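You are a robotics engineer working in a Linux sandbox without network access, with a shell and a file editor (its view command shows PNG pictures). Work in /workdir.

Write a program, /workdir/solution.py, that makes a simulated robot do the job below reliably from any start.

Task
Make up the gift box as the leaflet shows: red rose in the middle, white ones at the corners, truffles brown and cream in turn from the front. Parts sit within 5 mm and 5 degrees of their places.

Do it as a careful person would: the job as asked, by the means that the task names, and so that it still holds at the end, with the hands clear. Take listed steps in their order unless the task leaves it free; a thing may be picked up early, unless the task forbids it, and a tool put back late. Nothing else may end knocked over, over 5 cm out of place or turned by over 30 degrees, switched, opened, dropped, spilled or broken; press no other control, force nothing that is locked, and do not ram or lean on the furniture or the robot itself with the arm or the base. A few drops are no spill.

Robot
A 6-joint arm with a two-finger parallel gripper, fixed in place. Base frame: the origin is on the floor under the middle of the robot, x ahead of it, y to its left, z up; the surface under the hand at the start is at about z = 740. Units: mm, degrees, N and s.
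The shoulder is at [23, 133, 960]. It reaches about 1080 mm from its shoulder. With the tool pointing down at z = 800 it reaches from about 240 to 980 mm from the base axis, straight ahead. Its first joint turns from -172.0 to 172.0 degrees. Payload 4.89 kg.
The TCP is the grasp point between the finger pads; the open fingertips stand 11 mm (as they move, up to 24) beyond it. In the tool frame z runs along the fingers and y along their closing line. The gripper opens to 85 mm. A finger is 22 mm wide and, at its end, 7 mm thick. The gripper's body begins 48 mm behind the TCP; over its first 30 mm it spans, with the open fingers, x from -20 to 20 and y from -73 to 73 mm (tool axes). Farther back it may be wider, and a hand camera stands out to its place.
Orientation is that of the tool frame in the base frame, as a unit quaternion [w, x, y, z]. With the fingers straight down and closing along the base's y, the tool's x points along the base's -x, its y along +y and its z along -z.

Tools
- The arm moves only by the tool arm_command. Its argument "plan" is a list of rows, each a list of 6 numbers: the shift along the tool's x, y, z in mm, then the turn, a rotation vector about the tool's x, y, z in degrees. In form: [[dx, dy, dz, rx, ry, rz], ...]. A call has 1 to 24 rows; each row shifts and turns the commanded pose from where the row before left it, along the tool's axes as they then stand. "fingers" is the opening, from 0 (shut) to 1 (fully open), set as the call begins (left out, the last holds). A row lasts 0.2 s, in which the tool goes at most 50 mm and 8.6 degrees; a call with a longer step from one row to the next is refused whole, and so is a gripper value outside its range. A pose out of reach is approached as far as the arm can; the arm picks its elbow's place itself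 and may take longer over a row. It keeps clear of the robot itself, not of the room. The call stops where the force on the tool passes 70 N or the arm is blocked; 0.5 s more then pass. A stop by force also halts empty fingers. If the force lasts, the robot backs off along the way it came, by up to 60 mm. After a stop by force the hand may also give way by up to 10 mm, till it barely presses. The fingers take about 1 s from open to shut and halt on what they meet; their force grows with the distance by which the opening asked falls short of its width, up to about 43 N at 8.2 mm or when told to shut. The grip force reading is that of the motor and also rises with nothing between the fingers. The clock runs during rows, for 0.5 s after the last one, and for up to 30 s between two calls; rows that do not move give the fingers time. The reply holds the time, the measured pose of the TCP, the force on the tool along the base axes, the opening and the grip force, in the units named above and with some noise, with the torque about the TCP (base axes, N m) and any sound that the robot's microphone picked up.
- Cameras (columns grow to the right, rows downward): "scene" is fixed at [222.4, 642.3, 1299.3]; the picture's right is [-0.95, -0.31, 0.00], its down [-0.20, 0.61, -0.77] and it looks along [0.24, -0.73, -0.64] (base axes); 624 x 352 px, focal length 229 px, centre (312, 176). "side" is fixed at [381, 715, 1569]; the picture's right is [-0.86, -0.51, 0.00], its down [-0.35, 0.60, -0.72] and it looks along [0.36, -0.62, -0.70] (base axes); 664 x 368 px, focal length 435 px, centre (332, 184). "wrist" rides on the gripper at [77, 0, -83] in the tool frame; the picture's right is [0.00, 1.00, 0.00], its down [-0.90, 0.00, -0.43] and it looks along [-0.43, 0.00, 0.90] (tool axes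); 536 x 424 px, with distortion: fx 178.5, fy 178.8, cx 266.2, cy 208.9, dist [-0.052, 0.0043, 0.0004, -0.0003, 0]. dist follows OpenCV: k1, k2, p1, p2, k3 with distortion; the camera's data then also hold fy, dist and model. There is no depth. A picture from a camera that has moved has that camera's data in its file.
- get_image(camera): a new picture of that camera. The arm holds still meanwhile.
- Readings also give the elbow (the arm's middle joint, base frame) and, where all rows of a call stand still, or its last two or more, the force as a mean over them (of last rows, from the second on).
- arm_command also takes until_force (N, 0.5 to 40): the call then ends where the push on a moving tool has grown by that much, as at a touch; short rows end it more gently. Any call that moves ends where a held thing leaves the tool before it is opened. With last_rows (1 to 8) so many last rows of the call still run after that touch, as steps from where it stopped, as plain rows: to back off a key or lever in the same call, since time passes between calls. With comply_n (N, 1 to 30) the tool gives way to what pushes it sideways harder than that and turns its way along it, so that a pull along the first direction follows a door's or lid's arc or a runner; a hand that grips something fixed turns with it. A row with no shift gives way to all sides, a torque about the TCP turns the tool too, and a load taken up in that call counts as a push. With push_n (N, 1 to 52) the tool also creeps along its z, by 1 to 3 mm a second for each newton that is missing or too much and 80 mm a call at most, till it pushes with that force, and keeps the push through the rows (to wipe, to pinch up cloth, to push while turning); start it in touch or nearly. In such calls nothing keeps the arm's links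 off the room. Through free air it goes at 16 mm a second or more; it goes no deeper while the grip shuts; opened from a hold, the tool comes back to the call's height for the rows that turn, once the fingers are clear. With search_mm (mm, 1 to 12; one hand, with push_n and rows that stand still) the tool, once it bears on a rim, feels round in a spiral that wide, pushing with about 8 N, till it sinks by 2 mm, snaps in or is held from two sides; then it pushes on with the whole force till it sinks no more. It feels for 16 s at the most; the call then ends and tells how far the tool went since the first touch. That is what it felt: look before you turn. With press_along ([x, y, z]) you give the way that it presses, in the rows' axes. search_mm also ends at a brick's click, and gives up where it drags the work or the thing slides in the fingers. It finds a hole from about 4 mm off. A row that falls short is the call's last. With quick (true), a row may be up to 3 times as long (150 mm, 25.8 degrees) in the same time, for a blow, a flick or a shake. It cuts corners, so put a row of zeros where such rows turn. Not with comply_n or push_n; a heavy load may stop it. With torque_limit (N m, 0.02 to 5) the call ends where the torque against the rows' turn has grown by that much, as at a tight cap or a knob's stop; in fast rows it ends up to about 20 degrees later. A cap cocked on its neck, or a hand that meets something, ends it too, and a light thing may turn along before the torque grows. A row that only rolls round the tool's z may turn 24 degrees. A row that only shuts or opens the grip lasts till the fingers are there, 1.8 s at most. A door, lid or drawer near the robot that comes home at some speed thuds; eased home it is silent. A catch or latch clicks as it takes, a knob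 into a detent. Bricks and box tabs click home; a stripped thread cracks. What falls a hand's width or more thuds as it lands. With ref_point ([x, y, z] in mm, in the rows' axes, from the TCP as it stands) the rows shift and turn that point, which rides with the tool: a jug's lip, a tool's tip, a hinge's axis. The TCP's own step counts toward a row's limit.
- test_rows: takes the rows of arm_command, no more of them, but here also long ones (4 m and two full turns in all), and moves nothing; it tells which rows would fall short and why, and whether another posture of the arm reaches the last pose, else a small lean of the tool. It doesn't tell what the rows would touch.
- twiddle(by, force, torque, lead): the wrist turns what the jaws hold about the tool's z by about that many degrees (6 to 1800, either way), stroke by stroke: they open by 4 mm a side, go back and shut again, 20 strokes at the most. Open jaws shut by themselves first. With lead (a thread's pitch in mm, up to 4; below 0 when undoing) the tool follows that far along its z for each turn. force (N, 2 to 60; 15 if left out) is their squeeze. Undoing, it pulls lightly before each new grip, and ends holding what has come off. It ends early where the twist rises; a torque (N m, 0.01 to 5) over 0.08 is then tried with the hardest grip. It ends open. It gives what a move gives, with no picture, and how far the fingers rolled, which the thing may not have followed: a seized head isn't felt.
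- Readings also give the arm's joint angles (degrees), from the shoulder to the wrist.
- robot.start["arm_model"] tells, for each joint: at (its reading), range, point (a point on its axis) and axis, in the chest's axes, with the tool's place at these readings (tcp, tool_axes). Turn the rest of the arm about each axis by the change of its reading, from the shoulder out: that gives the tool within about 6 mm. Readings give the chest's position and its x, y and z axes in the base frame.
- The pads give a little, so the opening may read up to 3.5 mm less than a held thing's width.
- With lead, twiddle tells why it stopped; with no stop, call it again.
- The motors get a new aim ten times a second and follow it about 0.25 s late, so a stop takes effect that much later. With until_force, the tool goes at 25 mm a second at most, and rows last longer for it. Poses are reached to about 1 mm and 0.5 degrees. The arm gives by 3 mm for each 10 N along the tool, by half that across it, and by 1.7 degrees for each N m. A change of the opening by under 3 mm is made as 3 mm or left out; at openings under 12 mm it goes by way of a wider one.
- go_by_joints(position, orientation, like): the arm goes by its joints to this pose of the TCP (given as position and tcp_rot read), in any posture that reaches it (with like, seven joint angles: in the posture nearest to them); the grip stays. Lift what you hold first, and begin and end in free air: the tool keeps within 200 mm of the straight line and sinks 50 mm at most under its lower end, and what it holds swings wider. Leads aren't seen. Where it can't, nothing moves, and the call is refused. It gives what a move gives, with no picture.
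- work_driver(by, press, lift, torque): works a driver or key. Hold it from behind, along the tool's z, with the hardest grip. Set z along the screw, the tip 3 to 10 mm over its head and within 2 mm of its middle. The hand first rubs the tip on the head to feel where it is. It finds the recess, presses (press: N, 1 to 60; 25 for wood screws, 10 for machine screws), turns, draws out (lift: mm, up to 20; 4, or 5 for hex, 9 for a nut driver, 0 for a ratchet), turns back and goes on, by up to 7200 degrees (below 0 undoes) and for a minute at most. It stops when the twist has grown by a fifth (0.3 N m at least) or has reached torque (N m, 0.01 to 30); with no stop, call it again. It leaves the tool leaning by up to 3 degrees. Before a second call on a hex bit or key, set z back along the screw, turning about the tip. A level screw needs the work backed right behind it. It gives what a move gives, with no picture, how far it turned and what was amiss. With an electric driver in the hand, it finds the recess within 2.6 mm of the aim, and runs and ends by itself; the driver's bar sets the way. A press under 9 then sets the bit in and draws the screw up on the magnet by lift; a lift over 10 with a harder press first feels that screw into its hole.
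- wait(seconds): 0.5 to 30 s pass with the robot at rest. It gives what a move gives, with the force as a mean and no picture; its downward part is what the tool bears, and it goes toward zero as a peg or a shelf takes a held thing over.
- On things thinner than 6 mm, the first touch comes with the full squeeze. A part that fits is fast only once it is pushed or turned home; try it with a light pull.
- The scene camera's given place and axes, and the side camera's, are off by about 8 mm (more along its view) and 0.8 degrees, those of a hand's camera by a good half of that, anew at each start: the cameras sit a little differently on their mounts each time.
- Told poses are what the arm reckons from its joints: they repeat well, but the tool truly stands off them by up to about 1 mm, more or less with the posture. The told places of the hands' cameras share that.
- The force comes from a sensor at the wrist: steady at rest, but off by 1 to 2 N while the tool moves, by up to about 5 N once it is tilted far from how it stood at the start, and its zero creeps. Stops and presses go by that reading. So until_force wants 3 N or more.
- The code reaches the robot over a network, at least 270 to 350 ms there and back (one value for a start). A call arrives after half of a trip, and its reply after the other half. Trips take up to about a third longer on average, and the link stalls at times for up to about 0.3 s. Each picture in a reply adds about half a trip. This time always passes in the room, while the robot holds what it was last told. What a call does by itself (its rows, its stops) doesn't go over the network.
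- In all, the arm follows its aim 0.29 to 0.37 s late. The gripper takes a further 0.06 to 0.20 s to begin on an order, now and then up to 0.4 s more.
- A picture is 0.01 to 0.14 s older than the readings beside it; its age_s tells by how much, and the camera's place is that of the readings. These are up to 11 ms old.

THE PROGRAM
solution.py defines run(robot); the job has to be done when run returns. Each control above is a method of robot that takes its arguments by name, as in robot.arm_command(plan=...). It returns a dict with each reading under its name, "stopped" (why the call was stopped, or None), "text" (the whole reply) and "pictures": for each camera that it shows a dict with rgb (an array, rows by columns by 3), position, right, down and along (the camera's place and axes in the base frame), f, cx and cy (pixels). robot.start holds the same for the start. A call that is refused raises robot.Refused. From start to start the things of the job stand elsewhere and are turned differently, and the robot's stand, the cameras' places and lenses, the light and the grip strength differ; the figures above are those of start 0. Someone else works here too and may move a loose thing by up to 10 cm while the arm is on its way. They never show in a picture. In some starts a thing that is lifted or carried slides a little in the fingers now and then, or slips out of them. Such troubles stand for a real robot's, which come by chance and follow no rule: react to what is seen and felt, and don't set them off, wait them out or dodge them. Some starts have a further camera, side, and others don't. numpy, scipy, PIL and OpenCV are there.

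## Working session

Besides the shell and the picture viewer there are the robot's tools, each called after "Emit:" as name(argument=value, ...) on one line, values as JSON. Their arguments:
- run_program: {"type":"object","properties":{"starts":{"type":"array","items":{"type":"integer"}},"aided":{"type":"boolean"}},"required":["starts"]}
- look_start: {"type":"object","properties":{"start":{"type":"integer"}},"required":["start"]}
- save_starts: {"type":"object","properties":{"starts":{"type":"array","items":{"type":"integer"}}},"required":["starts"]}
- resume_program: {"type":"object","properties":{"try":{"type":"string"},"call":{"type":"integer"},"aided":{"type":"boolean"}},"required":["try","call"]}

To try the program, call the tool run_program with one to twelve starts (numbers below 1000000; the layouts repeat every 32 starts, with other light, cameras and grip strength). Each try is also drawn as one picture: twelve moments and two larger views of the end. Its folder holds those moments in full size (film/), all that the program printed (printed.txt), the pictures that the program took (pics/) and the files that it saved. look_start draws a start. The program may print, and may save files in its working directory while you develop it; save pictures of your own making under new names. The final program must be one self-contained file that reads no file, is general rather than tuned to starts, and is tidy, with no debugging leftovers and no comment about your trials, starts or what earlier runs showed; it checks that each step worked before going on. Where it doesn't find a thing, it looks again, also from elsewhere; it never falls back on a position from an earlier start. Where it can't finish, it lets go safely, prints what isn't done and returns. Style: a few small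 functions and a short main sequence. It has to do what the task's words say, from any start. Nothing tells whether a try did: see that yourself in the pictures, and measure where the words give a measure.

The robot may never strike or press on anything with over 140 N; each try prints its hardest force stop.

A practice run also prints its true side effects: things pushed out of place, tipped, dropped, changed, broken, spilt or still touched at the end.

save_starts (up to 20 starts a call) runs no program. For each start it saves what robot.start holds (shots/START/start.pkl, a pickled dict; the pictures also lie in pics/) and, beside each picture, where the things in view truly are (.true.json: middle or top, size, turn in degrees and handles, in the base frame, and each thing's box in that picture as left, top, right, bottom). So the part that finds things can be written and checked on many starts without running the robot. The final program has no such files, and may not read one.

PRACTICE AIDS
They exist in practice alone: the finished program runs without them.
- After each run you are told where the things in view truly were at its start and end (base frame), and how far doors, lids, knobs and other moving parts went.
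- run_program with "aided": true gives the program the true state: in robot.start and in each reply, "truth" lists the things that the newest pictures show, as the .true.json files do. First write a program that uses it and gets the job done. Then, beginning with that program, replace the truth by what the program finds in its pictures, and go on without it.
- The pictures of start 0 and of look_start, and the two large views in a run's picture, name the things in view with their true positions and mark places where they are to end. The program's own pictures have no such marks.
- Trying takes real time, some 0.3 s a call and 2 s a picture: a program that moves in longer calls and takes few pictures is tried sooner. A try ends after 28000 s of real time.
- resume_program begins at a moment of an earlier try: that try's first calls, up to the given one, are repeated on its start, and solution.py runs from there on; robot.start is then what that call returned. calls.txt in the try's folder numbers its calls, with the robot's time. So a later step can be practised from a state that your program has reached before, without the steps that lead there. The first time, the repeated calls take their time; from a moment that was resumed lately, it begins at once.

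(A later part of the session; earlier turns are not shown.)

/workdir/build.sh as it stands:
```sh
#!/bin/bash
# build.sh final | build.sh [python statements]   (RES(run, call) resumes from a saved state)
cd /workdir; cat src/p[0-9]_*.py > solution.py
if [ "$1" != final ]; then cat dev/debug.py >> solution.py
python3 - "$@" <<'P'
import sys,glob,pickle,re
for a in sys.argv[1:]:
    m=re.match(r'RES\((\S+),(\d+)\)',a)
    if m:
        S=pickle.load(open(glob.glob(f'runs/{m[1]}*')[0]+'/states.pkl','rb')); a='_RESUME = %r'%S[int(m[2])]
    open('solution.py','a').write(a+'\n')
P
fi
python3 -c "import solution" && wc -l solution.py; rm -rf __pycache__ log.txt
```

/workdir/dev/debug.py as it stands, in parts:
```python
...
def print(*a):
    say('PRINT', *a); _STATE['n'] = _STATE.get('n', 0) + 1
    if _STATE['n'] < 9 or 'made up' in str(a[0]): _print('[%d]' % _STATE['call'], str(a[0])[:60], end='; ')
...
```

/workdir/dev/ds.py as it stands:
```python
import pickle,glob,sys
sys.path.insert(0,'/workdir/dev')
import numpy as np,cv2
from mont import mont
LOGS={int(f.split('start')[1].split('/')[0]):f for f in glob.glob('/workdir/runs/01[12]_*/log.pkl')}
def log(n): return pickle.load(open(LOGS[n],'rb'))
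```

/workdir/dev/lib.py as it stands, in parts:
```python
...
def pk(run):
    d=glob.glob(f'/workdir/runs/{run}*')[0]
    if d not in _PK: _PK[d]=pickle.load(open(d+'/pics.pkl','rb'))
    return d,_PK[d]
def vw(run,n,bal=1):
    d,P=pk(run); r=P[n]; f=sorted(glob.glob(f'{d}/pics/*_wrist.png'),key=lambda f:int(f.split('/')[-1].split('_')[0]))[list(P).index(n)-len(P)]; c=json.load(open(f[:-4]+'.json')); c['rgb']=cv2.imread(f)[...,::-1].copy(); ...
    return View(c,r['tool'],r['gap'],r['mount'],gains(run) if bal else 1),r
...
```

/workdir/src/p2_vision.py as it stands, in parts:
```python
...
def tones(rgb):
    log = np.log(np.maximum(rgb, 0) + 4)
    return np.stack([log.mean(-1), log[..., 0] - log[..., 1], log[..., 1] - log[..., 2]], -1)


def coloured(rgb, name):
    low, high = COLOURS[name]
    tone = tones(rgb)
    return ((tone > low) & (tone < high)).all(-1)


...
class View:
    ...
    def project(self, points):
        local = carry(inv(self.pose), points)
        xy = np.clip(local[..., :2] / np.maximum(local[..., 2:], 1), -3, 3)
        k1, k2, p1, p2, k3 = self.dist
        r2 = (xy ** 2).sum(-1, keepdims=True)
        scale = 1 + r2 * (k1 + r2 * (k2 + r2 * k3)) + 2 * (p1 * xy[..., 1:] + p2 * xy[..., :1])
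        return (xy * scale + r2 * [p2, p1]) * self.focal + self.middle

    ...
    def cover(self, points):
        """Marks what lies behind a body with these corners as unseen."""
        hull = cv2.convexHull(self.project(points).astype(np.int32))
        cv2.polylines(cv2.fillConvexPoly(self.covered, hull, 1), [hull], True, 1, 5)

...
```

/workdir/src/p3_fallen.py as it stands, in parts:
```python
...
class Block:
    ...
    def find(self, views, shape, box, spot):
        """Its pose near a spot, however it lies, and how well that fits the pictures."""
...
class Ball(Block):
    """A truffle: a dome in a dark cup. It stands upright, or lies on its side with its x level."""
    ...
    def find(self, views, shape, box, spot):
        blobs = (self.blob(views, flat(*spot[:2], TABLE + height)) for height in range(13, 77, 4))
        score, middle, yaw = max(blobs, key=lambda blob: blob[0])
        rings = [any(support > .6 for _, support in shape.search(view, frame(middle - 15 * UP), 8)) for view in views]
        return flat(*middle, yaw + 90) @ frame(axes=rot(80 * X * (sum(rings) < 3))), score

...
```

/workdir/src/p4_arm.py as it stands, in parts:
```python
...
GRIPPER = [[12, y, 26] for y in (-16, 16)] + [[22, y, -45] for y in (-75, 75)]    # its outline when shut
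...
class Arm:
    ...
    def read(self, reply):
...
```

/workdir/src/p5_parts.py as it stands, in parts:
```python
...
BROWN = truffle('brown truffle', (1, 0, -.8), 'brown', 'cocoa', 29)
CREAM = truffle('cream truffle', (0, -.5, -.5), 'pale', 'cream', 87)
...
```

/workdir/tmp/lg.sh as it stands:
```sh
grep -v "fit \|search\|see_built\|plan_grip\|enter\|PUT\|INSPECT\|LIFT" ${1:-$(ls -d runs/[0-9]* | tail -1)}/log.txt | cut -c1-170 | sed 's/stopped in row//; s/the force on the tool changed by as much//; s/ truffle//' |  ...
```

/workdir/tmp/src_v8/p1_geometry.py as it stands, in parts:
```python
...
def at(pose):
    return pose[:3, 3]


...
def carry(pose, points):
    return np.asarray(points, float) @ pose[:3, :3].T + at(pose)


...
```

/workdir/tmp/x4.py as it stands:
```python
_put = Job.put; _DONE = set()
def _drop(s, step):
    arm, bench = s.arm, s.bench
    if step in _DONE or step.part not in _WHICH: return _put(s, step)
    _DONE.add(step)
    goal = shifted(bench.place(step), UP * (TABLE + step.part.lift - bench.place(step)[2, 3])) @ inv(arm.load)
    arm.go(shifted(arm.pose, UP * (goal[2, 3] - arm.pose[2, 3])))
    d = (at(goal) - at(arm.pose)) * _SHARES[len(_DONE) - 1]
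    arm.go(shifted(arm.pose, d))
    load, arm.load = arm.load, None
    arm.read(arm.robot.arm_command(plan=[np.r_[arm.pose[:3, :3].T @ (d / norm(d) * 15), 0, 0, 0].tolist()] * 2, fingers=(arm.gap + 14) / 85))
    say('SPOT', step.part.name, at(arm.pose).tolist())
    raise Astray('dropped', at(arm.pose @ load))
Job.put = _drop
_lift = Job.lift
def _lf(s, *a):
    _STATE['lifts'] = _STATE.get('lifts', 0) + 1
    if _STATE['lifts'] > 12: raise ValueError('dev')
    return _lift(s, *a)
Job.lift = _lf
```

```bash
cd /workdir && cat src/p2_vision.py && cat dev/debug.py
```

```text
# ---------------------------------------------------------------- vision

# Ranges of mean log brightness, log(red / green) and log(green / blue), with the box's paint balanced to PAINT.
PAINT = np.array([220, 220, 212])
COLOURS = {
    'light': ((4.5, -.30, -.25), (9, .25, .32)),        # white, before the balance is known
    'white': ((4.75, -.11, -.10), (9, .11, .19)),
    'pale': ((4.5, -.11, -.10), (9, .16, .32)),
    'black': ((0, -.22, -.18), (4.65, .10, .16)),
    'green': ((3.2, -.80, .10), (5.0, -.25, .60)),
    'gold': ((3.8, -.02, .30), (9, .22, 1.5)),
    'wood': ((4.5, .00, .17), (9, .27, .62)),
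    'brown': ((2.8, .10, .00), (4.85, .80, .55)),
    'cocoa': ((2.8, .07, -.05), (4.7, .55, .24)),
    'cream': ((4.8, -.02, .09), (9, .11, .33)),
    'pink': ((4.2, .20, -.60), (9, .95, .02)),
    'red': ((3.0, .95, -.80), (9, 3.0, .50)),
}

# How far a fit may readily shift and turn a thing, along and about its own axes.
LYING = np.array([4, 4, 0, 0, 0, 4.])
FREE = np.array([4, 4, 6, 0, 0, 4.])
LOOSE = np.array([4, 4, 6, 6, 6, 4.])
KNOWN = np.array([.7, .7, 0, 0, 0, .4])


def tones(rgb):
    log = np.log(np.maximum(rgb, 0) + 4)
    return np.stack([log.mean(-1), log[..., 0] - log[..., 1], log[..., 1] - log[..., 2]], -1)


def coloured(rgb, name):
    low, high = COLOURS[name]
    tone = tones(rgb)
    return ((tone > low) & (tone < high)).all(-1)


def blur(image, sigma):
    return cv2.GaussianBlur(np.float32(image), (0, 0), sigma)


def fingertip(gap):
    """How far the fingertips stand beyond the TCP."""
    return np.interp(gap, [0, 25, 40, 55, 70, 85], [24.3, 24.1, 22.8, 20.2, 16.6, 11.1])


def solve(errors, weights, guess, scale):
    """Least squares that discounts errors over scale and keeps unknowns that nothing fixes near zero."""
    error, eye = errors(guess), np.eye(len(guess))
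    slope = np.array([errors(guess + 1e-3 * axis) - error for axis in eye]).T / 1e-3
    step = np.zeros(len(guess))
    for _ in range(8):
        weighted = slope.T * weights / (1 + ((error + slope @ step) / scale) ** 2)
        step = -np.linalg.solve(weighted @ slope + eye, weighted @ error + guess)
    return guess + step


class View:
    """One picture of the wrist camera, with the hand's pose and opening."""

    def __init__(self, picture, tool, gap, mount, gains):
        self.rgb = blur(picture['rgb'] * gains, .6)
        self.covered = np.zeros(self.rgb.shape[:2], np.uint8)
        axes = rot(rotvec(np.array([picture[k] for k in ('right', 'down', 'along')]).T))
        self.told = frame(picture['position'], axes)
        self.pose, self.tool, self.gap = self.told @ mount, tool, gap
        self.focal = np.array([picture['f'], picture['fy']])
        self.middle = np.array([picture['cx'], picture['cy']])
        self.dist = picture['dist']

    def project(self, points):
        local = carry(inv(self.pose), points)
        xy = np.clip(local[..., :2] / np.maximum(local[..., 2:], 1), -3, 3)
        k1, k2, p1, p2, k3 = self.dist
        r2 = (xy ** 2).sum(-1, keepdims=True)
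        scale = 1 + r2 * (k1 + r2 * (k2 + r2 * k3)) + 2 * (p1 * xy[..., 1:] + p2 * xy[..., :1])
        return (xy * scale + r2 * [p2, p1]) * self.focal + self.middle

    def pixels(self, uv):
        rows = uv.reshape(len(uv), -1, 2).astype(np.float32)
        rgb = cv2.remap(self.rgb, rows, None, cv2.INTER_CUBIC, borderMode=cv2.BORDER_REPLICATE)
        return rgb.reshape(*uv.shape[:-1], 3)

    def cover(self, points):
        """Marks what lies behind a body with these corners as unseen."""
        hull = cv2.convexHull(self.project(points).astype(np.int32))
        cv2.polylines(cv2.fillConvexPoly(self.covered, hull, 1), [hull], True, 1, 5)

    def sees(self, points):
        """Which points lie in the picture, neither covered nor behind the gripper."""
        uv = self.project(points)
        within = np.clip(uv, 3, np.array(self.covered.shape[::-1]) - 4)
        clear = (uv == within).all(-1) & (self.covered[within[..., 1].astype(int), within[..., 0].astype(int)] == 0)
        eye = at(inv(self.tool) @ self.pose)
        ray = carry(inv(self.tool), points) - eye
        share = (12 - eye[0]) / np.minimum(ray[..., 0], -1e-3)
        y, z = eye[1] + share * ray[..., 1], eye[2] + share * ray[..., 2]
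        between = (abs(y) * 1.3 < self.gap / 2 - 1) & (z > -25)
        return clear & ((z > fingertip(self.gap) + 3) | between | (share > 1))

    def top_view(self, plane, radius, grain):
        """The picture laid onto a square of a plane: colours, which are seen, and their places in the plane."""
        steps = np.arange(-round(radius / grain), round(radius / grain) + 1) * grain
        places = np.dstack(np.meshgrid(steps, steps, 0))
        points = carry(plane, places)
        return self.pixels(self.project(points)), self.sees(points), places


class Trace:
    """The picture's edges next to those of a shape. A wall that faces the camera ends at its foot."""

    def __init__(self, view, shape, pose, window):
        facing = ((at(inv(pose) @ view.pose) - shape.points) * shape.normals).sum(1) > 0
        self.view, self.points = view, shape.points - np.outer(shape.walls * facing, UP)
        self.seen = view.sees(carry(pose, self.points))
        uv = view.project(carry(pose, self.points))
        along = view.project(carry(pose, self.points + .5 * np.cross(UP, shape.normals))) - uv
        along /= norm(along, axis=1, keepdims=True) + 1e-9
        outward = view.project(carry(pose, self.points + .5 * shape.normals)) - uv
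        self.across = along[:, ::-1] * [1, -1]
        self.across *= np.sign((outward * self.across).sum(1, keepdims=True))
        steps = np.arange(-window - 1, window + 1.01, .25)
        line = uv[:, None] + steps[:, None] * self.across[:, None]
        profile = sum(view.pixels(line + k * along[:, None]) for k in (-.8, 0, .8)) @ shape.channel / 3
        fall, steps = profile[:, :-6] - profile[:, 6:], steps[3:-3]
        best = (fall * (1 - .3 * (steps / window) ** 2))[:, 1:-1].argmax(1) + 1
        a, b, c = (fall[np.arange(len(fall)), best + k] for k in (-1, 0, 1))
        offset = steps[best] + .25 * np.clip((c - a) / np.maximum(4 * b - 2 * a - 2 * c, 1e-6), -2, 2)
        self.uv = uv + offset[:, None] * self.across
        self.strength = np.clip(b / 5 - .4, 0, 1) * self.seen

    def misfit(self, pose):
        return ((self.view.project(carry(pose, self.points)) - self.uv) * self.across).sum(1)


@dataclass(eq=False)
class Shape:
    """A thing's edges, with its origin under its middle. `channel` is higher on it than beside it."""
    edges: list
    top: float
    channel: tuple
    colour: str
    period: int = 180       # the turn after which it looks the same
    inset: float = 4        # how far inside the edges its colour is checked, unless `spots` are given
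    spots: list = None
    grain: float = 3        # mm to a cell of the search
    twins: tuple = ()       # poses that look almost the same

    def __post_init__(self):
        edges = np.array(self.edges)
        self.points, self.normals, self.walls = edges[:, :3], edges[:, 3:6], edges[:, 6]
        self.weights = edges[:, 7] / edges[:, 7].sum()
        self.patches = np.array(self.spots or self.points - self.inset * self.normals)[:, :3]
        self.radius = norm(self.points[:, :2], axis=1).max()

    def corners(self, pose):
        """Points whose hull holds the thing."""
        return carry(pose, [*self.points, *(self.points - np.outer(self.walls, UP)), np.zeros(3)])

    def tinted(self, view, pose):
        """The share of its patches in sight that have its colour."""
        patches = carry(pose, self.patches)
        right = coloured(view.pixels(view.project(patches)), self.colour)[view.sees(patches)]
        return right.sum() / max(len(right), 1)

    def fit(self, view, pose, slack=LYING, windows=(4, 2.5, 1.5), least=.45):
        """Lays the edges on the picture. Gives the pose and its support: the share of edges that bear it out."""
        free, change = np.diag(slack)[slack > 0], np.zeros((slack > 0).sum())
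        for window in windows:
            trace = Trace(view, self, pose @ nudge(change @ free), window)
            change = solve(lambda q: trace.misfit(pose @ nudge(q @ free)), trace.strength, change, window / 3)
        pose = pose @ nudge(change @ free)
        agrees = trace.strength * (abs(trace.misfit(pose)) < 1)
        by_side = self.weights @ agrees / max(self.weights @ trace.seen, least)
        by_length = agrees.sum() / max(trace.seen.sum(), .67 * least * len(agrees))
        return pose, min(by_side, by_length) * min(1, 1.5 * self.tinted(view, pose))

    def search(self, view, base, radius, spread=None, slack=LYING, count=4):
        """Fitted poses and their support, the best first, around a pose and turned from it by up to spread."""
        grain, half = self.grain, int(self.radius / self.grain) + 2
        rgb, seen, places = view.top_view(base @ flat(z=self.top), radius + half * grain, grain)
        slope = -np.dstack(np.gradient(blur(rgb @ self.channel, .7))[::-1])
        slope *= (seen / (norm(slope, axis=2) + 2))[..., None]
        tint = np.float32(coloured(rgb, self.colour) & seen)
        weights = np.sqrt(self.weights)[:, None] / np.sqrt(self.weights).sum()

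        def match(image, points, values):
            kernel = np.zeros((2 * half + 1, 2 * half + 1, values.shape[1]), np.float32)
            np.add.at(kernel, tuple((points / grain + half).round().astype(int).T[::-1]), values)
            return cv2.matchTemplate(image, kernel, cv2.TM_CCORR)

        spread = self.period / 2 if spread is None else min(spread, self.period / 2)
        steps = int(spread * self.radius / grain / 90 + .5)
        yaws = np.arange(-steps, steps + 1) * spread / max(steps, 1)
        scores = np.array([match(slope, self.points @ turn, self.normals @ turn * weights)
                           * match(tint, self.patches @ turn, np.array([[1 / len(self.patches)]]))
                           for turn in (rot(UP * yaw)[:2].T for yaw in yaws)])
        best, found = scores.max(0), []
        rows, columns = np.nonzero((best == ndimage.maximum_filter(best, 5)) & (best > .04))
        for i in np.argsort(-best[rows, columns])[:count]:
            yaw = yaws[scores[:, rows[i], columns[i]].argmax()]
            pose, support = self.fit(view, base @ flat(*places[rows[i] + half, columns[i] + half], yaw), slack)
            found += [(pose, support)] + [self.fit(view, pose @ twin, slack) for twin in self.twins]
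        return sorted(found, key=lambda f: -f[1])


class Head(Shape):
    """A rose, found as a blob of its colour. Its x runs along the head's longer side."""

    def fit(self, view, pose, *_, **__):
        return pose, self.tinted(view, pose)

    def search(self, view, base, radius, *_, **__):
        rgb, seen, places = view.top_view(base @ flat(z=self.top), radius + 36, self.grain)
        mask = ndimage.binary_closing(coloured(rgb, self.colour), iterations=2)
        mask = ndimage.binary_opening(ndimage.binary_fill_holes(mask), iterations=2) & seen
        density = blur(mask, 11 / self.grain) - blur(mask, 24 / self.grain)
        found = []
        for spot in places[(density == ndimage.maximum_filter(density, 15)) & (density > .2)]:
            for _ in range(4):
                distance = norm(places - spot, axis=2)
                head = places[mask & (distance < 30)]
                spot = head.mean(0)
            spread, axes = np.linalg.eigh(np.cov(head[:, :2].T))
            short, long = 4 * np.sqrt(spread)
            around = (mask | ~seen)[(distance > 31) & (distance < 35)].mean()
            if 29 < short < 50 and 38 < long < 62 and norm(spot) < radius:
                found.append((base @ flat(*spot, heading(axes[:, 1])), 1 - 2 * around))
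        return sorted(found, key=lambda f: -f[1])


class Strip(Shape):
    """An upright card, found from above as a thin white line. Its y runs along the line."""

    def fit(self, view, pose, *_, **__):
        return pose, len(self.search(view, pose, 14))

    def search(self, view, base, radius, *_, **__):
        rgb, seen, places = view.top_view(base @ flat(z=self.top), radius + 40, self.grain)
        whiteness = tones(rgb) @ [1, -1, -2]
        ridge = whiteness - ndimage.grey_opening(whiteness, size=round(15 / self.grain))
        peak = np.maximum(ndimage.maximum_filter(ridge, round(25 / self.grain)), .7)
        labels = ndimage.label((ridge > peak / 2) & coloured(rgb, self.colour) & seen, np.ones((3, 3)))[0]
        found = []
        for label in np.nonzero(np.bincount(labels.ravel())[1:] * self.grain ** 2 > 50)[0] + 1:
            line = places[labels == label]
            spread, axes = np.linalg.eigh(np.cov(line[:, :2].T))
            along, across = (line[:, :2] @ axes[:, ::-1]).T
            middle = axes @ [across.mean(), (along.min() + along.max()) / 2]
            if spread[0] < 12 and 49 < np.ptp(along) < 75 and norm(middle) < radius:
                found.append((base @ flat(*middle, 0, wrap(heading(axes[:, 0]), 180)), 1 - norm(middle) / 1000))
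        return sorted(found, key=lambda f: -f[1])


def edge(middle, normal, length, wall=0):
    """Probes along a straight edge: point, outward normal, height of the wall below, weight."""
    count = max(int(length / 7), 3)
    return [[*(middle + t * np.cross(UP, normal)), *normal, wall, 1 / count]
            for t in np.linspace(-length / 2, length / 2, count)]


def rectangle(width, depth, z, wall=0, way=1, corner=3, sides=(X, -X, Y, -Y)):
    """The edges of a block's top, or with way -1 of an opening."""
    size = np.array([width, depth, 0])
    return [probe for n in sides for probe in
            edge(n * size / 2 + UP * z, n * way, max(size.sum() - abs(n) @ size - 2 * corner, .5), wall)]


def circle(diameter, z, way=1, centre=(0, 0), count=12, wall=0):
    normals = [unit(360 * i / count) for i in range(count)]
    return [[*(n * diameter / 2 + [*centre, z]), *n * way, wall, .7 / count] for n in normals]


def stem_end(view, plane):
    """Where a held rose's stem, a line of a yellower green than the foam's, ends in a plane of the hand; or None."""
    rgb, _, places = view.top_view(view.tool @ plane, 40, .5)
    green = np.maximum(np.minimum(rgb @ [1, 0, -.92], rgb @ [-2, 2, 0]), 0)
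    ridge = ndimage.uniform_filter1d(green - ndimage.grey_opening(green, size=(41, 1)), 7, axis=0)
    xs, ys = places[0, :, 0], places[:, 0, 1]
    lines = np.array([tip + (tip - head) * xs / 60 for tip in np.arange(-26, 26.1, .5) for head in range(-12, 13)])
    free = (xs > -12) & (xs < 24)
    along = ridge[np.searchsorted(ys[:-1], lines - .25), range(len(xs))] * free
    sums = np.cumsum(along - .35 * along.max() * free, axis=1)
    line, end = np.unravel_index(sums.argmax(), sums.shape)
    return carry(plane, [xs[end - 4], lines[line, end - 4], 0]) if sums.max() > 45 else None


def calibrate(views, shape, poses):
    """The camera's offset on its mount and a thing's pose, from views of it and its rough pose in each."""
    start, guess = flat(*at(poses[0])[:2], TABLE, yaw_of(poses[0])), np.zeros(10)

    def unpack(q):
        mount = nudge(q[:6] * [8, 8, 8, .8, .8, .8])
        for view in views:
            view.pose = view.told @ mount
        return mount, start @ flat(10 * q[6], 10 * q[7], 0, 2 * q[8]), q[9]

    def errors(q):
        _, pose, bloom = unpack(q)
        return np.concatenate([t.misfit(pose) + bloom for t in traces])

    for scale in (8, 2, .7, .4):
        traces = [Trace(view, shape, pose, 3) for view, pose in zip(views, poses)]
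        guess = solve(errors, np.concatenate([t.strength for t in traces]), guess, scale)
        mount, pose, _ = unpack(guess)
        poses = [pose] * len(views)
    return mount, pose




# ================= development logging
import pickle, time, traceback
np.set_printoptions(precision=1, suppress=True, linewidth=200)
_LOG = open('log.txt', 'w'); _PICS = {}; _STATE = dict(call=0, truth=None, t=0)
def say(*a):
    _LOG.write('[%d %.0fs] ' % (_STATE['call'], _STATE['t']) + ' '.join(str(x) for x in a) + '\n'); _LOG.flush()
def _p(T):
    if T is None: return 'None'
    tilt = np.degrees(np.arccos(min(1, abs(T[2, 2]))))
    return '(%.1f %.1f %.1f y%.1f%s)' % (*T[:3, 3], yaw_of(T), ' t%.1f' % tilt if tilt > .3 else '')
class _Robot:
    def __init__(s, r): s.r = r; s.start = r.start; s.Refused = r.Refused
    def arm_command(s, **k):
        _STATE['call'] += 1; r = s.r.arm_command(**k); _STATE['t'] = r['time']
        if r['stopped'] or 'sound' in r['text'] or 'thud' in r['text']: say('   STOP', (r['stopped'] or '')[:60], r['text'][r['text'].find('sound'):][:60] if 'sound' in r['text'] else '', r['position'], r['wrist_force'], r['moment'], r['finger_gap'])
        if 'fingers' in k: say('   grip %.1f -> %.1f f%.1f F%s' % (k['fingers'] * 85, r['finger_gap'], r['grasp_force'], r['wrist_force']))
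        return r
    def get_image(s, **k):
        _STATE['call'] += 1; r = s.r.get_image(**k); _STATE['truth'] = r.get('truth'); return r
_print = print
def print(*a):
    say('PRINT', *a); _STATE['n'] = _STATE.get('n', 0) + 1
    if _STATE['n'] < 9 or 'made up' in str(a[0]): _print('[%d]' % _STATE['call'], str(a[0])[:60], end='; ')
_look = Arm.look
def _lk(s):
    v = _look(s); j = _STATE['job']
    _PICS[_STATE['call']] = dict(gains=s.gains, tool=s.pose, gap=s.gap, mount=s.mount, truth=_STATE['truth'], box=j.bench.box, held=s.load,
                                 built=[(k.part.name, p) for k, p in j.bench.built.items()])
    return v
Arm.look = _lk
def _fmt(x):
    if isinstance(x, np.ndarray) and x.shape == (4, 4): return _p(x)
    if isinstance(x, (tuple, list)): return '[' + ' '.join(_fmt(y) for y in x[:3]) + ']'
    if isinstance(x, Shape): return x.colour
    if isinstance(x, Part): return x.name
    if isinstance(x, Step): return x.part.name
    if isinstance(x, Sighting): return x.shape.colour + _p(x.pose) + '%.2f' % x.support
    if isinstance(x, (float, np.floating)): return '%.2f' % x
    if isinstance(x, View): return 'v'
    return str(x)
def _wrap(cls, name, extra=None, pre=False):
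    if not hasattr(cls, name): return
    f = getattr(cls, name)
    def g(s, *a, **k):
        if pre: say(name.upper(), *map(_fmt, a))
        r = f(s, *a, **k)
        if not pre or extra: say(' ', name, *map(_fmt, a), '->', _fmt(r), extra(s, *a) if extra else '')
        return r
    setattr(cls, name, g)
def _wrapfit(cls):
    f = cls.fit; depth = [0]
    def g(s, view, pose, *a, **k):
        r = f(s, view, pose, *a, **k)
        if not _STATE.get('searching') and not (s is BOX and a and a[0] is KNOWN): say('    fit', s.colour, 'by', _p(inv(pose) @ r[0]), '%.2f' % r[1])
        return r
    cls.fit = g
    h = cls.search
    def k(s, *a, **kw):
        _STATE['searching'] = 1; r = h(s, *a, **kw); _STATE['searching'] = 0
        if a[2] < 290: say('    search', s.colour, _fmt(r))
        return r
    cls.search = k
_wrapfit(Shape); _wrapfit(Head); _wrapfit(Strip)
_wrap(Bench, 'find_box', lambda s, *a: _p(s.box)); _wrap(Bench, 'calibrate', lambda s: _p(s.box) + str(at(s.arm.mount)) + str(rotvec(s.arm.mount[:3, :3])))
_wrap(Bench, 'survey', lambda s, *a: ' '.join(_fmt(x) for x in s.loose))
_wrap(Bench, 'see_built', lambda s, v, st, *a: _p(s.built.get(st)))
_wrap(Job, 'plan_grip'); _wrap(Job, 'aim', lambda s, *a: str(at(s.arm.load))); _wrap(Job, 'plant')
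_wrap(Arm, 'enter')
_se = stem_end
def stem_end(v, p):
    r = _se(v, p); say('    stem', r); return r

for _n in ('install', 'pull', 'put', 'inspect', 'put_back', 'lift', 'set_down', 'straighten'): _wrap(Job, _n, pre=True)
_tv = Arm.travel
def _travel(s, goal, *a, **k):
    if norm(coordinates(goal)[4:]) > 20: say('   lean goal', _p(goal), 'tw %.0f' % twist(goal))
    return _tv(s, goal, *a, **k)
Arm.travel = _travel
_wrap(Bench, 'hunt', lambda s, p, *a: _tr(p)); _wrap(Job, 'stands_ready')
_ins = Job.install
_SHAPES = [BOX, PLATE] + [p.shape for p in (DIVIDER, LINER, BAR, INSERT, CARD, BROWN, CREAM, RED, WHITE, PINK)]
_SAVED = {}; _RESUME = None
def _dump(s):
    b = s.bench
    _SAVED[_STATE['call']] = pickle.dumps(dict(strength=s.arm.strength, gains=s.arm.gains, n=len(s.todo), mount=s.arm.mount, offsets=s.arm.offsets, box=b.box, home=b.home, built={s._all.index(k): p for k, p in b.built.items()},
        loose=[(_SHAPES.index(x.shape), x.pose, x.support) for x in b.loose], last={_SHAPES.index(k): p for k, p in b.last.items() if k in _SHAPES}))
    pickle.dump(_SAVED, open('states.pkl', 'wb'))
def _restore(s):
    r = pickle.loads(_RESUME); b = s.bench; s.arm.mount, s.arm.offsets, b.box, b.home = r['mount'], r['offsets'], r['box'], r['home']
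    s.arm.gains = r.get('gains', np.ones(3)); s.arm.strength = r.get('strength', 35); s.arm.read(s.arm.robot.start); b.built = {s._all[i]: p for i, p in r['built'].items()}; b.loose = [Sighting(_SHAPES[i], p, q) for i, p, q in r['loose']]
    b.last = {_SHAPES[i]: p for i, p in r.get('last', {}).items()}
    s.todo[:] = s._all[len(s._all) - r['n']:]
    b.calibrate = lambda: None; sv = b.survey
    def once(*a): b.survey = sv
    b.survey = once
def _inst(s, step):
    _dump(s)
    if len(s._all) - len(s.todo) >= _LAST: raise Trouble('dev stop')
    try: return _ins(s, step)
    except Trouble as t:
        if step.part.block or 'dev' in str(t): raise
        print('SKIP', t)
        if s.arm.load is not None: raise
Job.install = _inst
_init = Job.__init__
def _in(s, r):
    _STATE['job'] = s; _init(s, r); s._all = list(s.todo)
    if _RESUME: _restore(s)
_LAST = 99
Job.__init__ = _in
_run = run
def run(robot):
    t = time.time()
    try: _run(_Robot(robot))
    except Exception: say(traceback.format_exc()); _print(traceback.format_exc()[-300:])
    pickle.dump(_PICS, open('pics.pkl', 'wb')); say('END real %.0f s' % (time.time() - t))
def _tr(part):
    return [(np.round(t['centre']).tolist(), t['tilt']) for t in _STATE['truth'] or [] if part.name.split()[-1] in t['name']]
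def _truth(name, p):
    return min([t for t in _STATE['truth'] if name in t['name']], key=lambda t: norm(np.array(t['centre']) - p))
```

```bash
cd /workdir && ./build.sh "RES(058_start310,168)" "$(cat tmp/x4.py)" "_WHICH=(BROWN,CREAM); _SHARES=(.12,.68,.85,.25); _LAST=10" && ls -d runs/* | tail -8
```

```text
1560 solution.py
runs/058_start311
runs/058_start312
runs/059_start297
runs/060_start301
runs/061_start310
runs/062_start310
runs/063_start310
runs/064_start310
```

Emit:
resume_program(try="058_start310", call=168)

```text
start 310: the program ran to its end; ended at 1066 s after 300 calls; force stops 0; side effects: none; picture: runs/065_start310/film.png
truly, at the start (base frame, mm): wooden gift box middle [796.0, 65.0, 770.0], turned -91.0 degrees; plywood divider middle [621.0, 83.0, 771.0], turned -35.0 degrees; plastic liner middle [650.0, -257.0, 758.0], turned -95.0 degrees; foam bar middle [850.0, -143.0, 762.0], turned 2.0 degrees; foam bar middle [863.0, -235.0, 762.0], turned 6.0 degrees; foam bar middle [943.0, -391.0, 762.0], turned -146.0 degrees; short rose middle [773.0, 412.0, 795.0], turned -83.0 degrees; short rose middle [848.0, 423.0, 795.0], turned -43.0 degrees; short rose middle [715.0, 255.0, 795.0], turned -3.0 degrees; short rose middle [788.0, 263.0, 795.0], turned 37.0 degrees; short rose middle [866.0, 270.0, 795.0], turned 77.0 degrees; short rose middle [695.0, 404.0, 795.0], turned 117.0 degrees; short rose middle [854.0, 346.0, 795.0], turned 156.0 degrees; short rose middle [705.0, 328.0, 795.0], turned -163.0 degrees; short rose middle [781.0, 336.0, 795.0], turned -123.0 degrees; truffle insert middle [720.0, -462.0, 765.0], turned -1.0 degrees
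truly, at the end (base frame, mm): wooden gift box middle [796.0, 65.0, 770.0], turned -91.0 degrees; plywood divider middle [795.0, 8.0, 773.0], turned -91.0 degrees; plastic liner middle [796.0, 104.0, 766.0], turned -91.0 degrees; foam bar middle [742.0, 105.0, 774.0], turned 88.0 degrees; foam bar middle [852.0, 101.0, 774.0], turned 89.0 degrees; foam bar middle [796.0, 102.0, 774.0], turned -91.0 degrees; short rose middle [773.0, 412.0, 795.0], turned -83.0 degrees; short rose middle [848.0, 423.0, 795.0], turned -43.0 degrees; short rose middle [715.0, 255.0, 795.0], turned -3.0 degrees; short rose middle [788.0, 263.0, 795.0], turned 37.0 degrees; short rose middle [866.0, 270.0, 795.0], turned 77.0 degrees; short rose middle [695.0, 404.0, 795.0], turned 117.0 degrees; short rose middle [854.0, 346.0, 795.0], turned 156.0 degrees; short rose middle [705.0, 328.0, 795.0], turned -163.0 degrees; short rose middle [781.0, 336.0, 795.0], turned -123.0 degrees; truffle insert middle [793.0, -30.0, 773.0], turned -91.0 degrees
[12] brown truffle: dropped; [65] cream truffle: dropped; [142] brown truffle: dropped; [211] brown truffle: the fallen brown truffle is not in sight; [255] brown truffle: the fallen brown truffle is not in sight; [299] brown truffle: the fallen brown truffle is not in sight; [299] Stopped, because the brown truffle could not be put in its p;
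```

```bash
cd /workdir && bash tmp/lg.sh runs/065_start310 90
```

```text
[0 0s] INSTALL brown
[8 430s]    grip 21.0 -> 26.1 f15.5 F[0.0, -0.2, 0.2]
[12 436s]    STOP   [619.9, 250.4, 896.5] [0.3, -0.2, 0.1] [0.03, 0.06, 0.01] 40.0
[12 436s] SPOT brown [618.473453432925, 250.39939047099443, 896.849318777583]
[12 436s] PRINT brown: dropped
[26 462s]   hunt brown [618.3 250.3 859.3] -> (608.8 299.6 753.0 y22.3) []
[28 468s]   stands_ready brown (608.8 299.6 753.0 y22.3) -> True 
[39 492s]    grip 21.0 -> 25.5 f13.0 F[0.3, 0.1, 0.7]
[52 520s] INSTALL cream
[61 541s]    grip 21.0 -> 26.1 f15.2 F[0.0, 0.1, 0.8]
[65 548s] SPOT cream [722.6831064872056, 37.50312440028146, 897.7541129680268]
[65 548s] PRINT cream: dropped
[79 571s]   hunt cream [722.7  37.5 860.2] -> (790.5 59.7 813.0 y-122.5 t80.0) []
[79 571s]   stands_ready cream (790.5 59.7 813.0 y-122.5 t80.0) -> False 
[83 585s]    grip 21.0 -> 30.7 f21.6 F[0.3, -0.6, 1.2]
[84 587s] SET_DOWN cream
[84 587s]    lean goal (647.6 -272.2 835.0 y85.5 t55.0) tw 45
[86 598s]    STOP  24:    [649.8, -272.3, 770.9] [3.0, 1.1, 3.1] [-0.3, 0.29, 0.4] 30.4
[102 628s]   hunt cream [ 649.5 -256.7  760.3] -> (656.2 -260.1 761.0 y160.8) []
[104 635s]   stands_ready cream (656.2 -260.1 761.0 y160.8) -> True 
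[115 656s]    grip 21.0 -> 26.1 f13.2 F[0.3, -0.1, 0.7]
[124 679s]    STOP  19:    [766.4, -29.6, 811.6] [0.6, -0.1, 1.5] [0.02, 0.09, 0.02] 26.1
[128 684s] INSTALL brown
[138 705s]    grip 21.0 -> 25.5 f13.4 F[0.3, 0.3, 1.3]
[142 713s] SPOT brown [784.6143567802751, 5.726142352689368, 899.1348780772674]
[142 713s] PRINT brown: dropped
[156 736s]   hunt brown [784.3   5.7 861.6] -> (768.6 21.4 809.0 y2.1 t80.0) []
[156 736s]   stands_ready brown (768.6 21.4 809.0 y2.1 t80.0) -> False 
[160 754s]    grip 21.0 -> 25.5 f12.2 F[0.3, 0.0, 0.7]
[161 756s] SET_DOWN brown
[161 756s]    lean goal (647.5 -272.4 835.2 y85.5 t55.0) tw 45
[165 773s]    STOP  3:  a  [648.0, -272.5, 763.2] [2.7, 0.9, 3.3] [-0.31, 0.25, 0.35] 25.5
[211 870s] PRINT brown: the fallen brown truffle is not in sight
[255 966s] PRINT brown: the fallen brown truffle is not in sight
[299 1060s] PRINT brown: the fallen brown truffle is not in sight
[299 1060s] PRINT Stopped, because the brown could not be put in its place. Not done: brown truffle, cream truffle, card, red rose, white rose, white rose, white 
[300 1066s] END real 395 s
```

View /workdir/runs/065_start310/film.png

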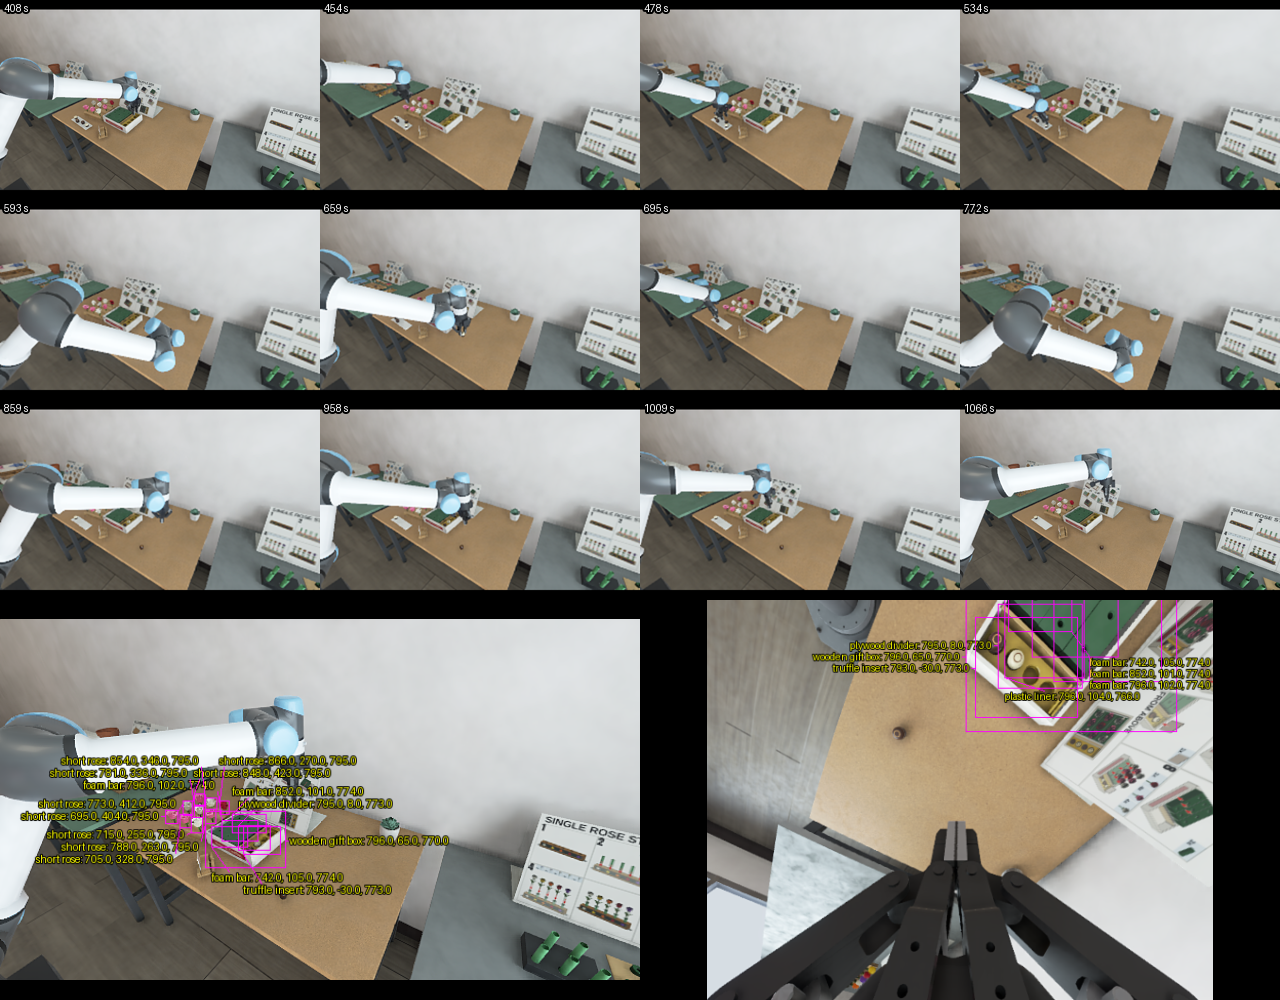

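```bash
cd /workdir && cat dev/lib.py; cat tmp/t1.py; sed -n '/\[165 /,/\[211 /p' runs/065_start310/log.txt | cut -c1-200
```

```text
import sys,glob,pickle,time
sys.path.insert(0,'/workdir/dev')
for f in sorted(glob.glob('/workdir/src/p[0-9]_*.py')): exec(compile(open(f).read(),f,'exec'))
from ds import LOGS,log,mont
np.set_printoptions(precision=2,suppress=True,linewidth=160)
def tpose(t): return flat(*t['centre'][:2],t['foot_top_z'][0],t['yaw'])
def draw(view,shape,pose,im=None,s=2,col=(0,255,255)):
    if im is None: im=cv2.resize(view.rgb[...,::-1].clip(0,255).astype(np.uint8),None,fx=s,fy=s,interpolation=cv2.INTER_CUBIC)
    if shape is None: return im
    t=Trace(view,shape,pose,1.5); P=carry(pose,t.points); ok=(abs(t.misfit(pose))<1)&(t.strength>.5)
    for u,o,se in zip(view.project(P),ok,t.seen): cv2.circle(im,tuple(((u+.5)*s-.5).round().astype(int)),1,col if o else (0,0,255) if se else (255,0,0),-1)
    return im
import json
def old(run,pic,gap=30):
    f=glob.glob(f'/workdir/runs/{run}_*/pics/{pic:03d}_wrist.png')[0]; c=json.load(open(f[:-4]+'.json')); c['rgb']=cv2.imread(f)[...,::-1].copy(); c['dist']=np.array(c['dist'])
    v=View(c,np.eye(4),gap,nudge(np.load('/workdir/tmp/m0.npy')))
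    C=frame([77,0,-83],np.array([[0,1,0],[-.903,0,-.43],[-.43,0,.903]]).T); v.tool=v.told@inv(C); return v
def rect(v,plane,r,g=.2,grid=10,crop=None):
    rgb,_=v.top_view(plane,r,g); im=np.ascontiguousarray(rgb[::-1,:,::-1].clip(0,255).astype(np.uint8)); c=im.shape[0]//2
    for x in range(-200,201,grid):
        for y in range(-200,201,grid): cv2.drawMarker(im,(int(round(c+x/g)),int(round(c-y/g))),(0,0,255) if x==0 or y==0 else (255,0,0),0,4)
    return im if crop is None else im[c-int(crop/g):c+int(crop/g)]
_PK={}
def pk(run):
    d=glob.glob(f'/workdir/runs/{run}*')[0]
    if d not in _PK: _PK[d]=pickle.load(open(d+'/pics.pkl','rb'))
    return d,_PK[d]
def vw(run,n,bal=1):
    d,P=pk(run); r=P[n]; f=sorted(glob.glob(f'{d}/pics/*_wrist.png'),key=lambda f:int(f.split('/')[-1].split('_')[0]))[list(P).index(n)-len(P)]; c=json.load(open(f[:-4]+'.json')); c['rgb']=cv2.imread(f)[...,::-1].copy(); c['dist']=np.array(c['dist'])
    return View(c,r['tool'],r['gap'],r['mount'],gains(run) if bal else 1),r
_G={}
def gains(run):
    d,P=pk(run)
    if d not in _G:
        ks=sorted(P); _G[d]=P[ks[-1]].get('gains')
        if _G[d] is None:
            box=P[ks[10]]['box']; T=[]
            for n in ks[1:7]:
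                v,r=vw(run,n,0); v.pose=v.told@P[ks[10]]['mount']; T.append(v.pixels(v.project(carry(box,BOX.patches))))
            _G[d]=(PAINT/np.median(np.vstack(T),axis=0))**1.2
    return _G[d]
exec(open('dev/lib.py').read())
import re
def cases(run):
    d,P=pk(run); L=open(d+'/log.txt').read()
    for m in re.finditer(r'\[(\d+) \d+s\] SPOT (\w+) truffle (.*)',L):
        yield run,m[2],np.array(eval(m[3])),[k for k in sorted(P) if k>int(m[1])][:5]
C=[('060_start301','brown',np.array([535.,125,753]),[3,5,7,9,11])]+list(cases('061_start310'))
OTH={0:[(530,309,743)],1:[(590,328,743),(580,385,743),(600,270,743)]}
rows=[]
for i,(run,kind,spot,ks) in enumerate(C):
    part=BROWN if kind=='brown' else CREAM; B=Ball('cocoa' if kind=='brown' else 'cream')
    V=[vw(run,k)[0] for k in ks]
    S=pickle.load(open(pk(run)[0]+'/states.pkl','rb')); st=pickle.loads(S[min([k for k in S if k>=ks[-1]],default=max(S))])
    oth=[p for j,p,q in st['loose'] if j in (7,8) and q>.7]
    if i==0: oth=[p for p in oth if p[1,3]>280]+[st['box']@p for j,p in st['built'].items() if j>5]
    if i>1: oth+=[flat(668,135,740)]
    if i>3: oth+=[flat(785,45,796)]
    for v in V:
        v.cover(carry(v.tool,GRIPPER))
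        for p in oth: v.cover(carry(p@B.middle,B.corners))
    t=time.time(); m,s=B.find(V,part.shape,st['box'],spot); print(kind,at(m),m[:3,2],round(s,2),round(time.time()-t,1))
    ims=[]
    for v in V:
        u=v.project(at(m)); im=cv2.resize(cv2.getRectSubPix(v.rgb,(45,45),tuple(u))[...,::-1].clip(0,255).astype(np.uint8),None,fx=4,fy=4,interpolation=cv2.INTER_CUBIC)
        w=(v.project(carry(m,UP*15))-u)*4+90; cv2.line(im,(90,90),tuple(w.astype(int)),(255,255,0)); cv2.circle(im,(90,90),2,(0,0,255),-1); ims.append(im)
    rows.append(np.hstack(ims))
cv2.imwrite('tmp/v.png',np.vstack(rows))
[165 773s]    STOP stopped in row 3: the force on the tool changed by as much a  [648.0, -272.5, 763.2] [2.7, 0.9, 3.3] [-0.31, 0.25, 0.35] 25.5
[166 775s]    grip 35.5 -> 35.7 f0.0 F[2.6, 1.0, 2.0]
[169 780s]    grip 0.0 -> 0.0 f21.7 F[2.5, 0.9, 1.4]
[171 784s]     fit white by (-0.1 0.1 0.0 y-0.0) 1.00
[181 803s]     search brown [[(647.6 -249.4 738.0 y0.0) 0.92] [(640.7 -241.2 738.0 y0.0) 0.36] [(653.9 -240.3 738.0 y0.0) 0.23]]
[181 803s]     search brown [[(647.7 -250.6 738.0 y0.0) 1.00] [(657.3 -257.3 738.0 y-0.0) 0.35] [(639.9 -257.7 738.0 y0.0) 0.33]]
[181 803s]     search brown [[(647.6 -249.7 738.0 y0.0) 1.00] [(639.3 -256.9 738.0 y0.0) 0.41] [(654.9 -242.3 738.0 y0.0) 0.35]]
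[181 803s]     search brown [[(646.9 -249.4 738.0 y0.0) 0.99] [(639.4 -242.0 738.0 y0.0) 0.32] [(639.6 -258.5 738.0 y0.0) 0.27]]
[181 803s]     search brown [[(647.8 -249.5 738.0 y0.0) 0.90] [(643.7 -239.6 738.0 y0.0) 0.35] [(657.8 -254.4 738.0 y0.0) 0.30]]
[191 825s]     search brown []
[191 825s]     search brown [[(651.8 -246.4 750.0 y0.0) 0.92] [(651.3 -236.5 750.0 y0.0) 0.29] [(661.7 -240.7 750.0 y0.0) 0.24]]
[191 825s]     search brown [[(659.5 -233.9 750.0 y0.0) 0.35] [(649.6 -239.9 750.0 y-0.0) 0.00]]
[191 825s]     search brown []
[191 825s]     search brown []
[201 848s]     search brown [[(647.3 -249.6 738.0 y0.0) 0.94] [(643.6 -238.4 738.0 y0.0) 0.31] [(652.4 -239.8 738.0 y0.0) 0.24]]
[201 848s]     search brown [[(647.9 -250.1 738.0 y0.0) 0.92] [(655.0 -258.5 738.0 y0.0) 0.32] [(642.8 -260.4 738.0 y0.0) 0.31]]
[201 848s]     search brown [[(647.6 -249.8 738.0 y0.0) 1.00] [(654.3 -241.0 738.0 y0.0) 0.38] [(657.6 -246.7 738.0 y0.0) 0.34]]
[201 848s]     search brown [[(646.8 -250.0 738.0 y0.0) 0.92] [(638.8 -242.8 738.0 y0.0) 0.31] [(652.9 -254.6 738.0 y0.0) 0.30]]
[201 848s]     search brown [[(647.7 -249.4 738.0 y0.0) 0.87] [(641.7 -240.2 738.0 y0.0) 0.34] [(658.7 -250.3 738.0 y0.0) 0.32]]
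[211 870s]     search brown [[(647.7 -249.6 738.0 y0.0) 0.89] [(655.3 -242.1 738.0 y0.0) 0.26] [(641.4 -259.0 738.0 y0.0) 0.03]]
```

```bash
cd /workdir && cat > tmp/t2.py <<'E'
exec(open('dev/lib.py').read())
run='065_start310'; d,P=pk(run); ks=sorted(P)
print(ks)
rows=[]
for last,spot,dome in ((26,[618,250,859],'cocoa'),(102,[649,-256,760],'cream'),(181,[648,-256,753],'cocoa'),(191,[560,-470,753],'cocoa')):
    V=[vw(run,k)[0] for k in [k for k in ks if k<=last][-5:]]
    for v in V: v.cover(carry(v.tool,GRIPPER))
    B=Ball(dome); m,s=B.find(V,BROWN.shape if dome=='cocoa' else CREAM.shape,P[ks[-1]]['box'],np.array(spot,float)); print(at(m),s)
    ims=[]
    for v in V:
        u=v.project(at(m)); c=cv2.getRectSubPix(v.rgb,(45,45),tuple(u)); im=cv2.resize(c[...,::-1].clip(0,255).astype(np.uint8),None,fx=4,fy=4,interpolation=cv2.INTER_CUBIC)
        mk=cv2.resize(np.uint8(coloured(c,'cocoa'))*255,None,fx=1,fy=1,interpolation=0); im[:45,:45]=mk[...,None]; ims.append(im)
        print('   ',tones(c[20:25,20:25]).reshape(-1,3).mean(0), tones(c[:5,:5]).reshape(-1,3).mean(0))
    rows.append(np.hstack(ims))
cv2.imwrite('tmp/v.png',np.vstack(rows))
E
python3 tmp/t2.py
```

```text
[2, 5, 16, 18, 20, 22, 24, 26, 28, 30, 33, 42, 52, 54, 57, 69, 71, 73, 75, 77, 79, 92, 94, 96, 98, 100, 102, 104, 106, 109, 118, 128, 130, 132, 135, 146, 148, 150, 152, 154, 156, 171, 173, 175, 177, 179, 181, 183, 185, 187, 189, 191, 193, 195, 197, 199, 201, 203, 205, 207, 209, 211, 215, 217, 219, 221, 223, 225, 227, 229, 231, 233, 235, 237, 239, 241, 243, 245, 247, 249, 251, 253, 255, 259, 261, 263, 265, 267, 269, 271, 273, 275, 277, 279, 281, 283, 285, 287, 289, 291, 293, 295, 297, 299]
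[579.62 376.19 753.  ] 0.9185991
    [4.73 0.15 0.08] [ 5.37 -0.02  0.02]
    [4.3  0.2  0.11] [ 5.32 -0.    0.03]
    [4.56 0.17 0.1 ] [ 5.39 -0.01  0.02]
    [4.51 0.17 0.09] [4.95 0.19 0.3 ]
    [4.57 0.22 0.23] [4.95 0.18 0.28]
[ 656.1  -260.02  761.  ] 1.2469132
    [5.21 0.05 0.16] [5.09 0.14 0.28]
    [5.38 0.03 0.12] [5.01 0.17 0.3 ]
    [5.31 0.04 0.14] [5.05 0.16 0.28]
    [5.24 0.04 0.14] [4.98 0.17 0.3 ]
    [5.19 0.06 0.17] [5.08 0.15 0.27]
[ 648.27 -249.4   753.  ] 0.55238116
    [4.53 0.24 0.25] [5.08 0.14 0.27]
    [4.79 0.2  0.25] [5.09 0.17 0.29]
    [4.27 0.26 0.24] [4.98 0.16 0.29]
    [4.57 0.24 0.28] [5.01 0.16 0.29]
    [4.42 0.22 0.2 ] [5.1  0.15 0.27]
[ 652.09 -244.36  761.  ] 1.0437882
    [4.26 0.24 0.12] [5.41 0.06 0.09]
    [4.22 0.25 0.17] [5.12 0.14 0.24]
    [4.07 0.26 0.17] [5.22 0.09 0.16]
    [4.38 0.05 0.04] [5.13 0.12 0.24]
    [4.01 0.25 0.15] [5.17 0.09 0.16]
```

View /workdir/tmp/v.png

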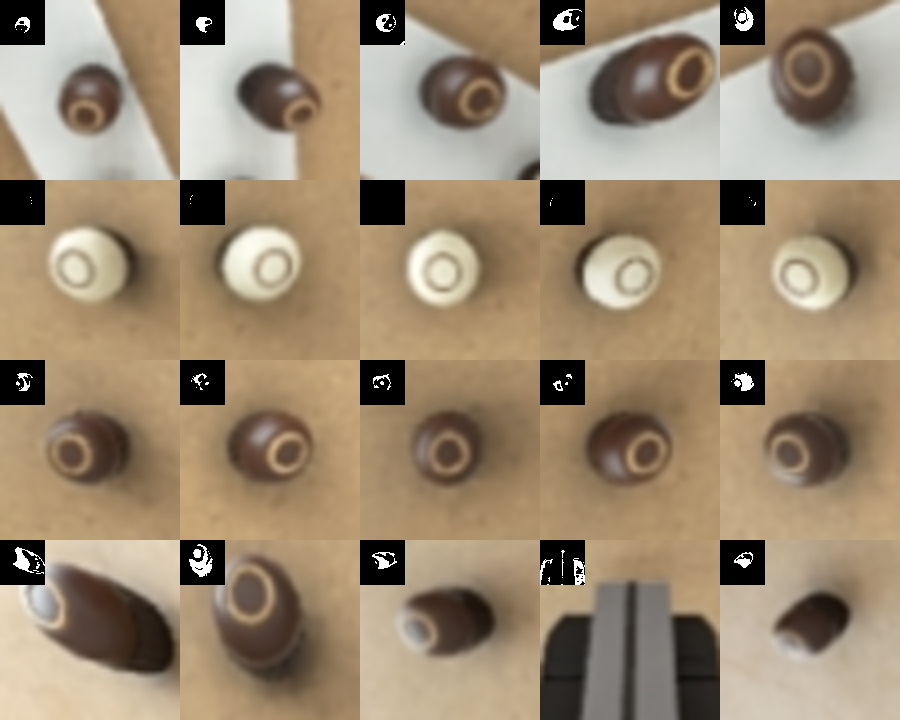

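```bash
cd /workdir && for lim in "(4.7, .55, .24)" "(4.65, .55, .30)" "(4.6, .6, .34)"; do echo "== $lim"; sed "s/^import re/COLOURS['cocoa']=((2.8,.07,-.05),$lim); import re/" tmp/t1.py > tmp/t1b.py; python3 tmp/t1b.py; sed "s/^run=/COLOURS['cocoa']=((2.8,.07,-.05),$lim); run=/; /print(ks)/d; /print('   '/d" tmp/t2.py > tmp/t2b.py; python3 tmp/t2b.py; done
```

```text
== (4.7, .55, .24)
brown [496.42 126.47 753.  ] [0.11 0.98 0.17] 1.21 3.9
brown [653.26 158.66 753.  ] [0. 0. 1.] 0.68 3.9
cream [642.27 410.66 761.  ] [0.88 0.44 0.17] 1.17 4.0
brown [772.52  55.25 809.  ] [0.01 0.98 0.17] 1.28 3.8
cream [761.72 153.16 813.  ] [0. 0. 1.] 1.11 3.7
[579.62 376.19 753.  ] 0.9185991
[ 656.1  -260.02  761.  ] 1.2469132
[ 648.27 -249.4   753.  ] 0.55238116
[ 652.09 -244.36  761.  ] 1.0437882
== (4.65, .55, .30)
brown [498.05 127.87 753.  ] [0.15 0.97 0.17] 1.18 3.6
brown [661.25 158.96 753.  ] [0. 0. 1.] 0.74 3.7
cream [641.8 406.4 765. ] [0.9  0.39 0.17] 1.1 3.5
brown [772.21  56.24 809.  ] [0.03 0.98 0.17] 1.28 4.0
cream [761.61 153.22 813.  ] [0. 0. 1.] 1.12 3.9
[747.61 214.05 773.  ] 1.0354931
[ 655.91 -259.85  761.  ] 1.213397
[ 649.07 -244.98  753.  ] 0.8300886
[ 652.   -241.84  761.  ] 1.162215
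== (4.6, .6, .34)
brown [497.25 128.81 753.  ] [-0.22  0.96  0.17] 1.18 4.1
brown [635.85 152.93 753.  ] [-0.9   0.4   0.17] 0.86 4.0
cream [642.13 406.28 765.  ] [0.9  0.41 0.17] 0.97 4.1
brown [772.07  56.5  809.  ] [0.03 0.98 0.17] 1.28 4.1
cream [761.61 153.23 813.  ] [0. 0. 1.] 1.11 4.1
[745.28 216.95 781.  ] 1.0177188
[ 655.83 -259.53  761.  ] 1.2111323
[ 648.13 -244.11  753.  ] 0.9293978
[ 651.85 -240.61  761.  ] 1.1864438
```

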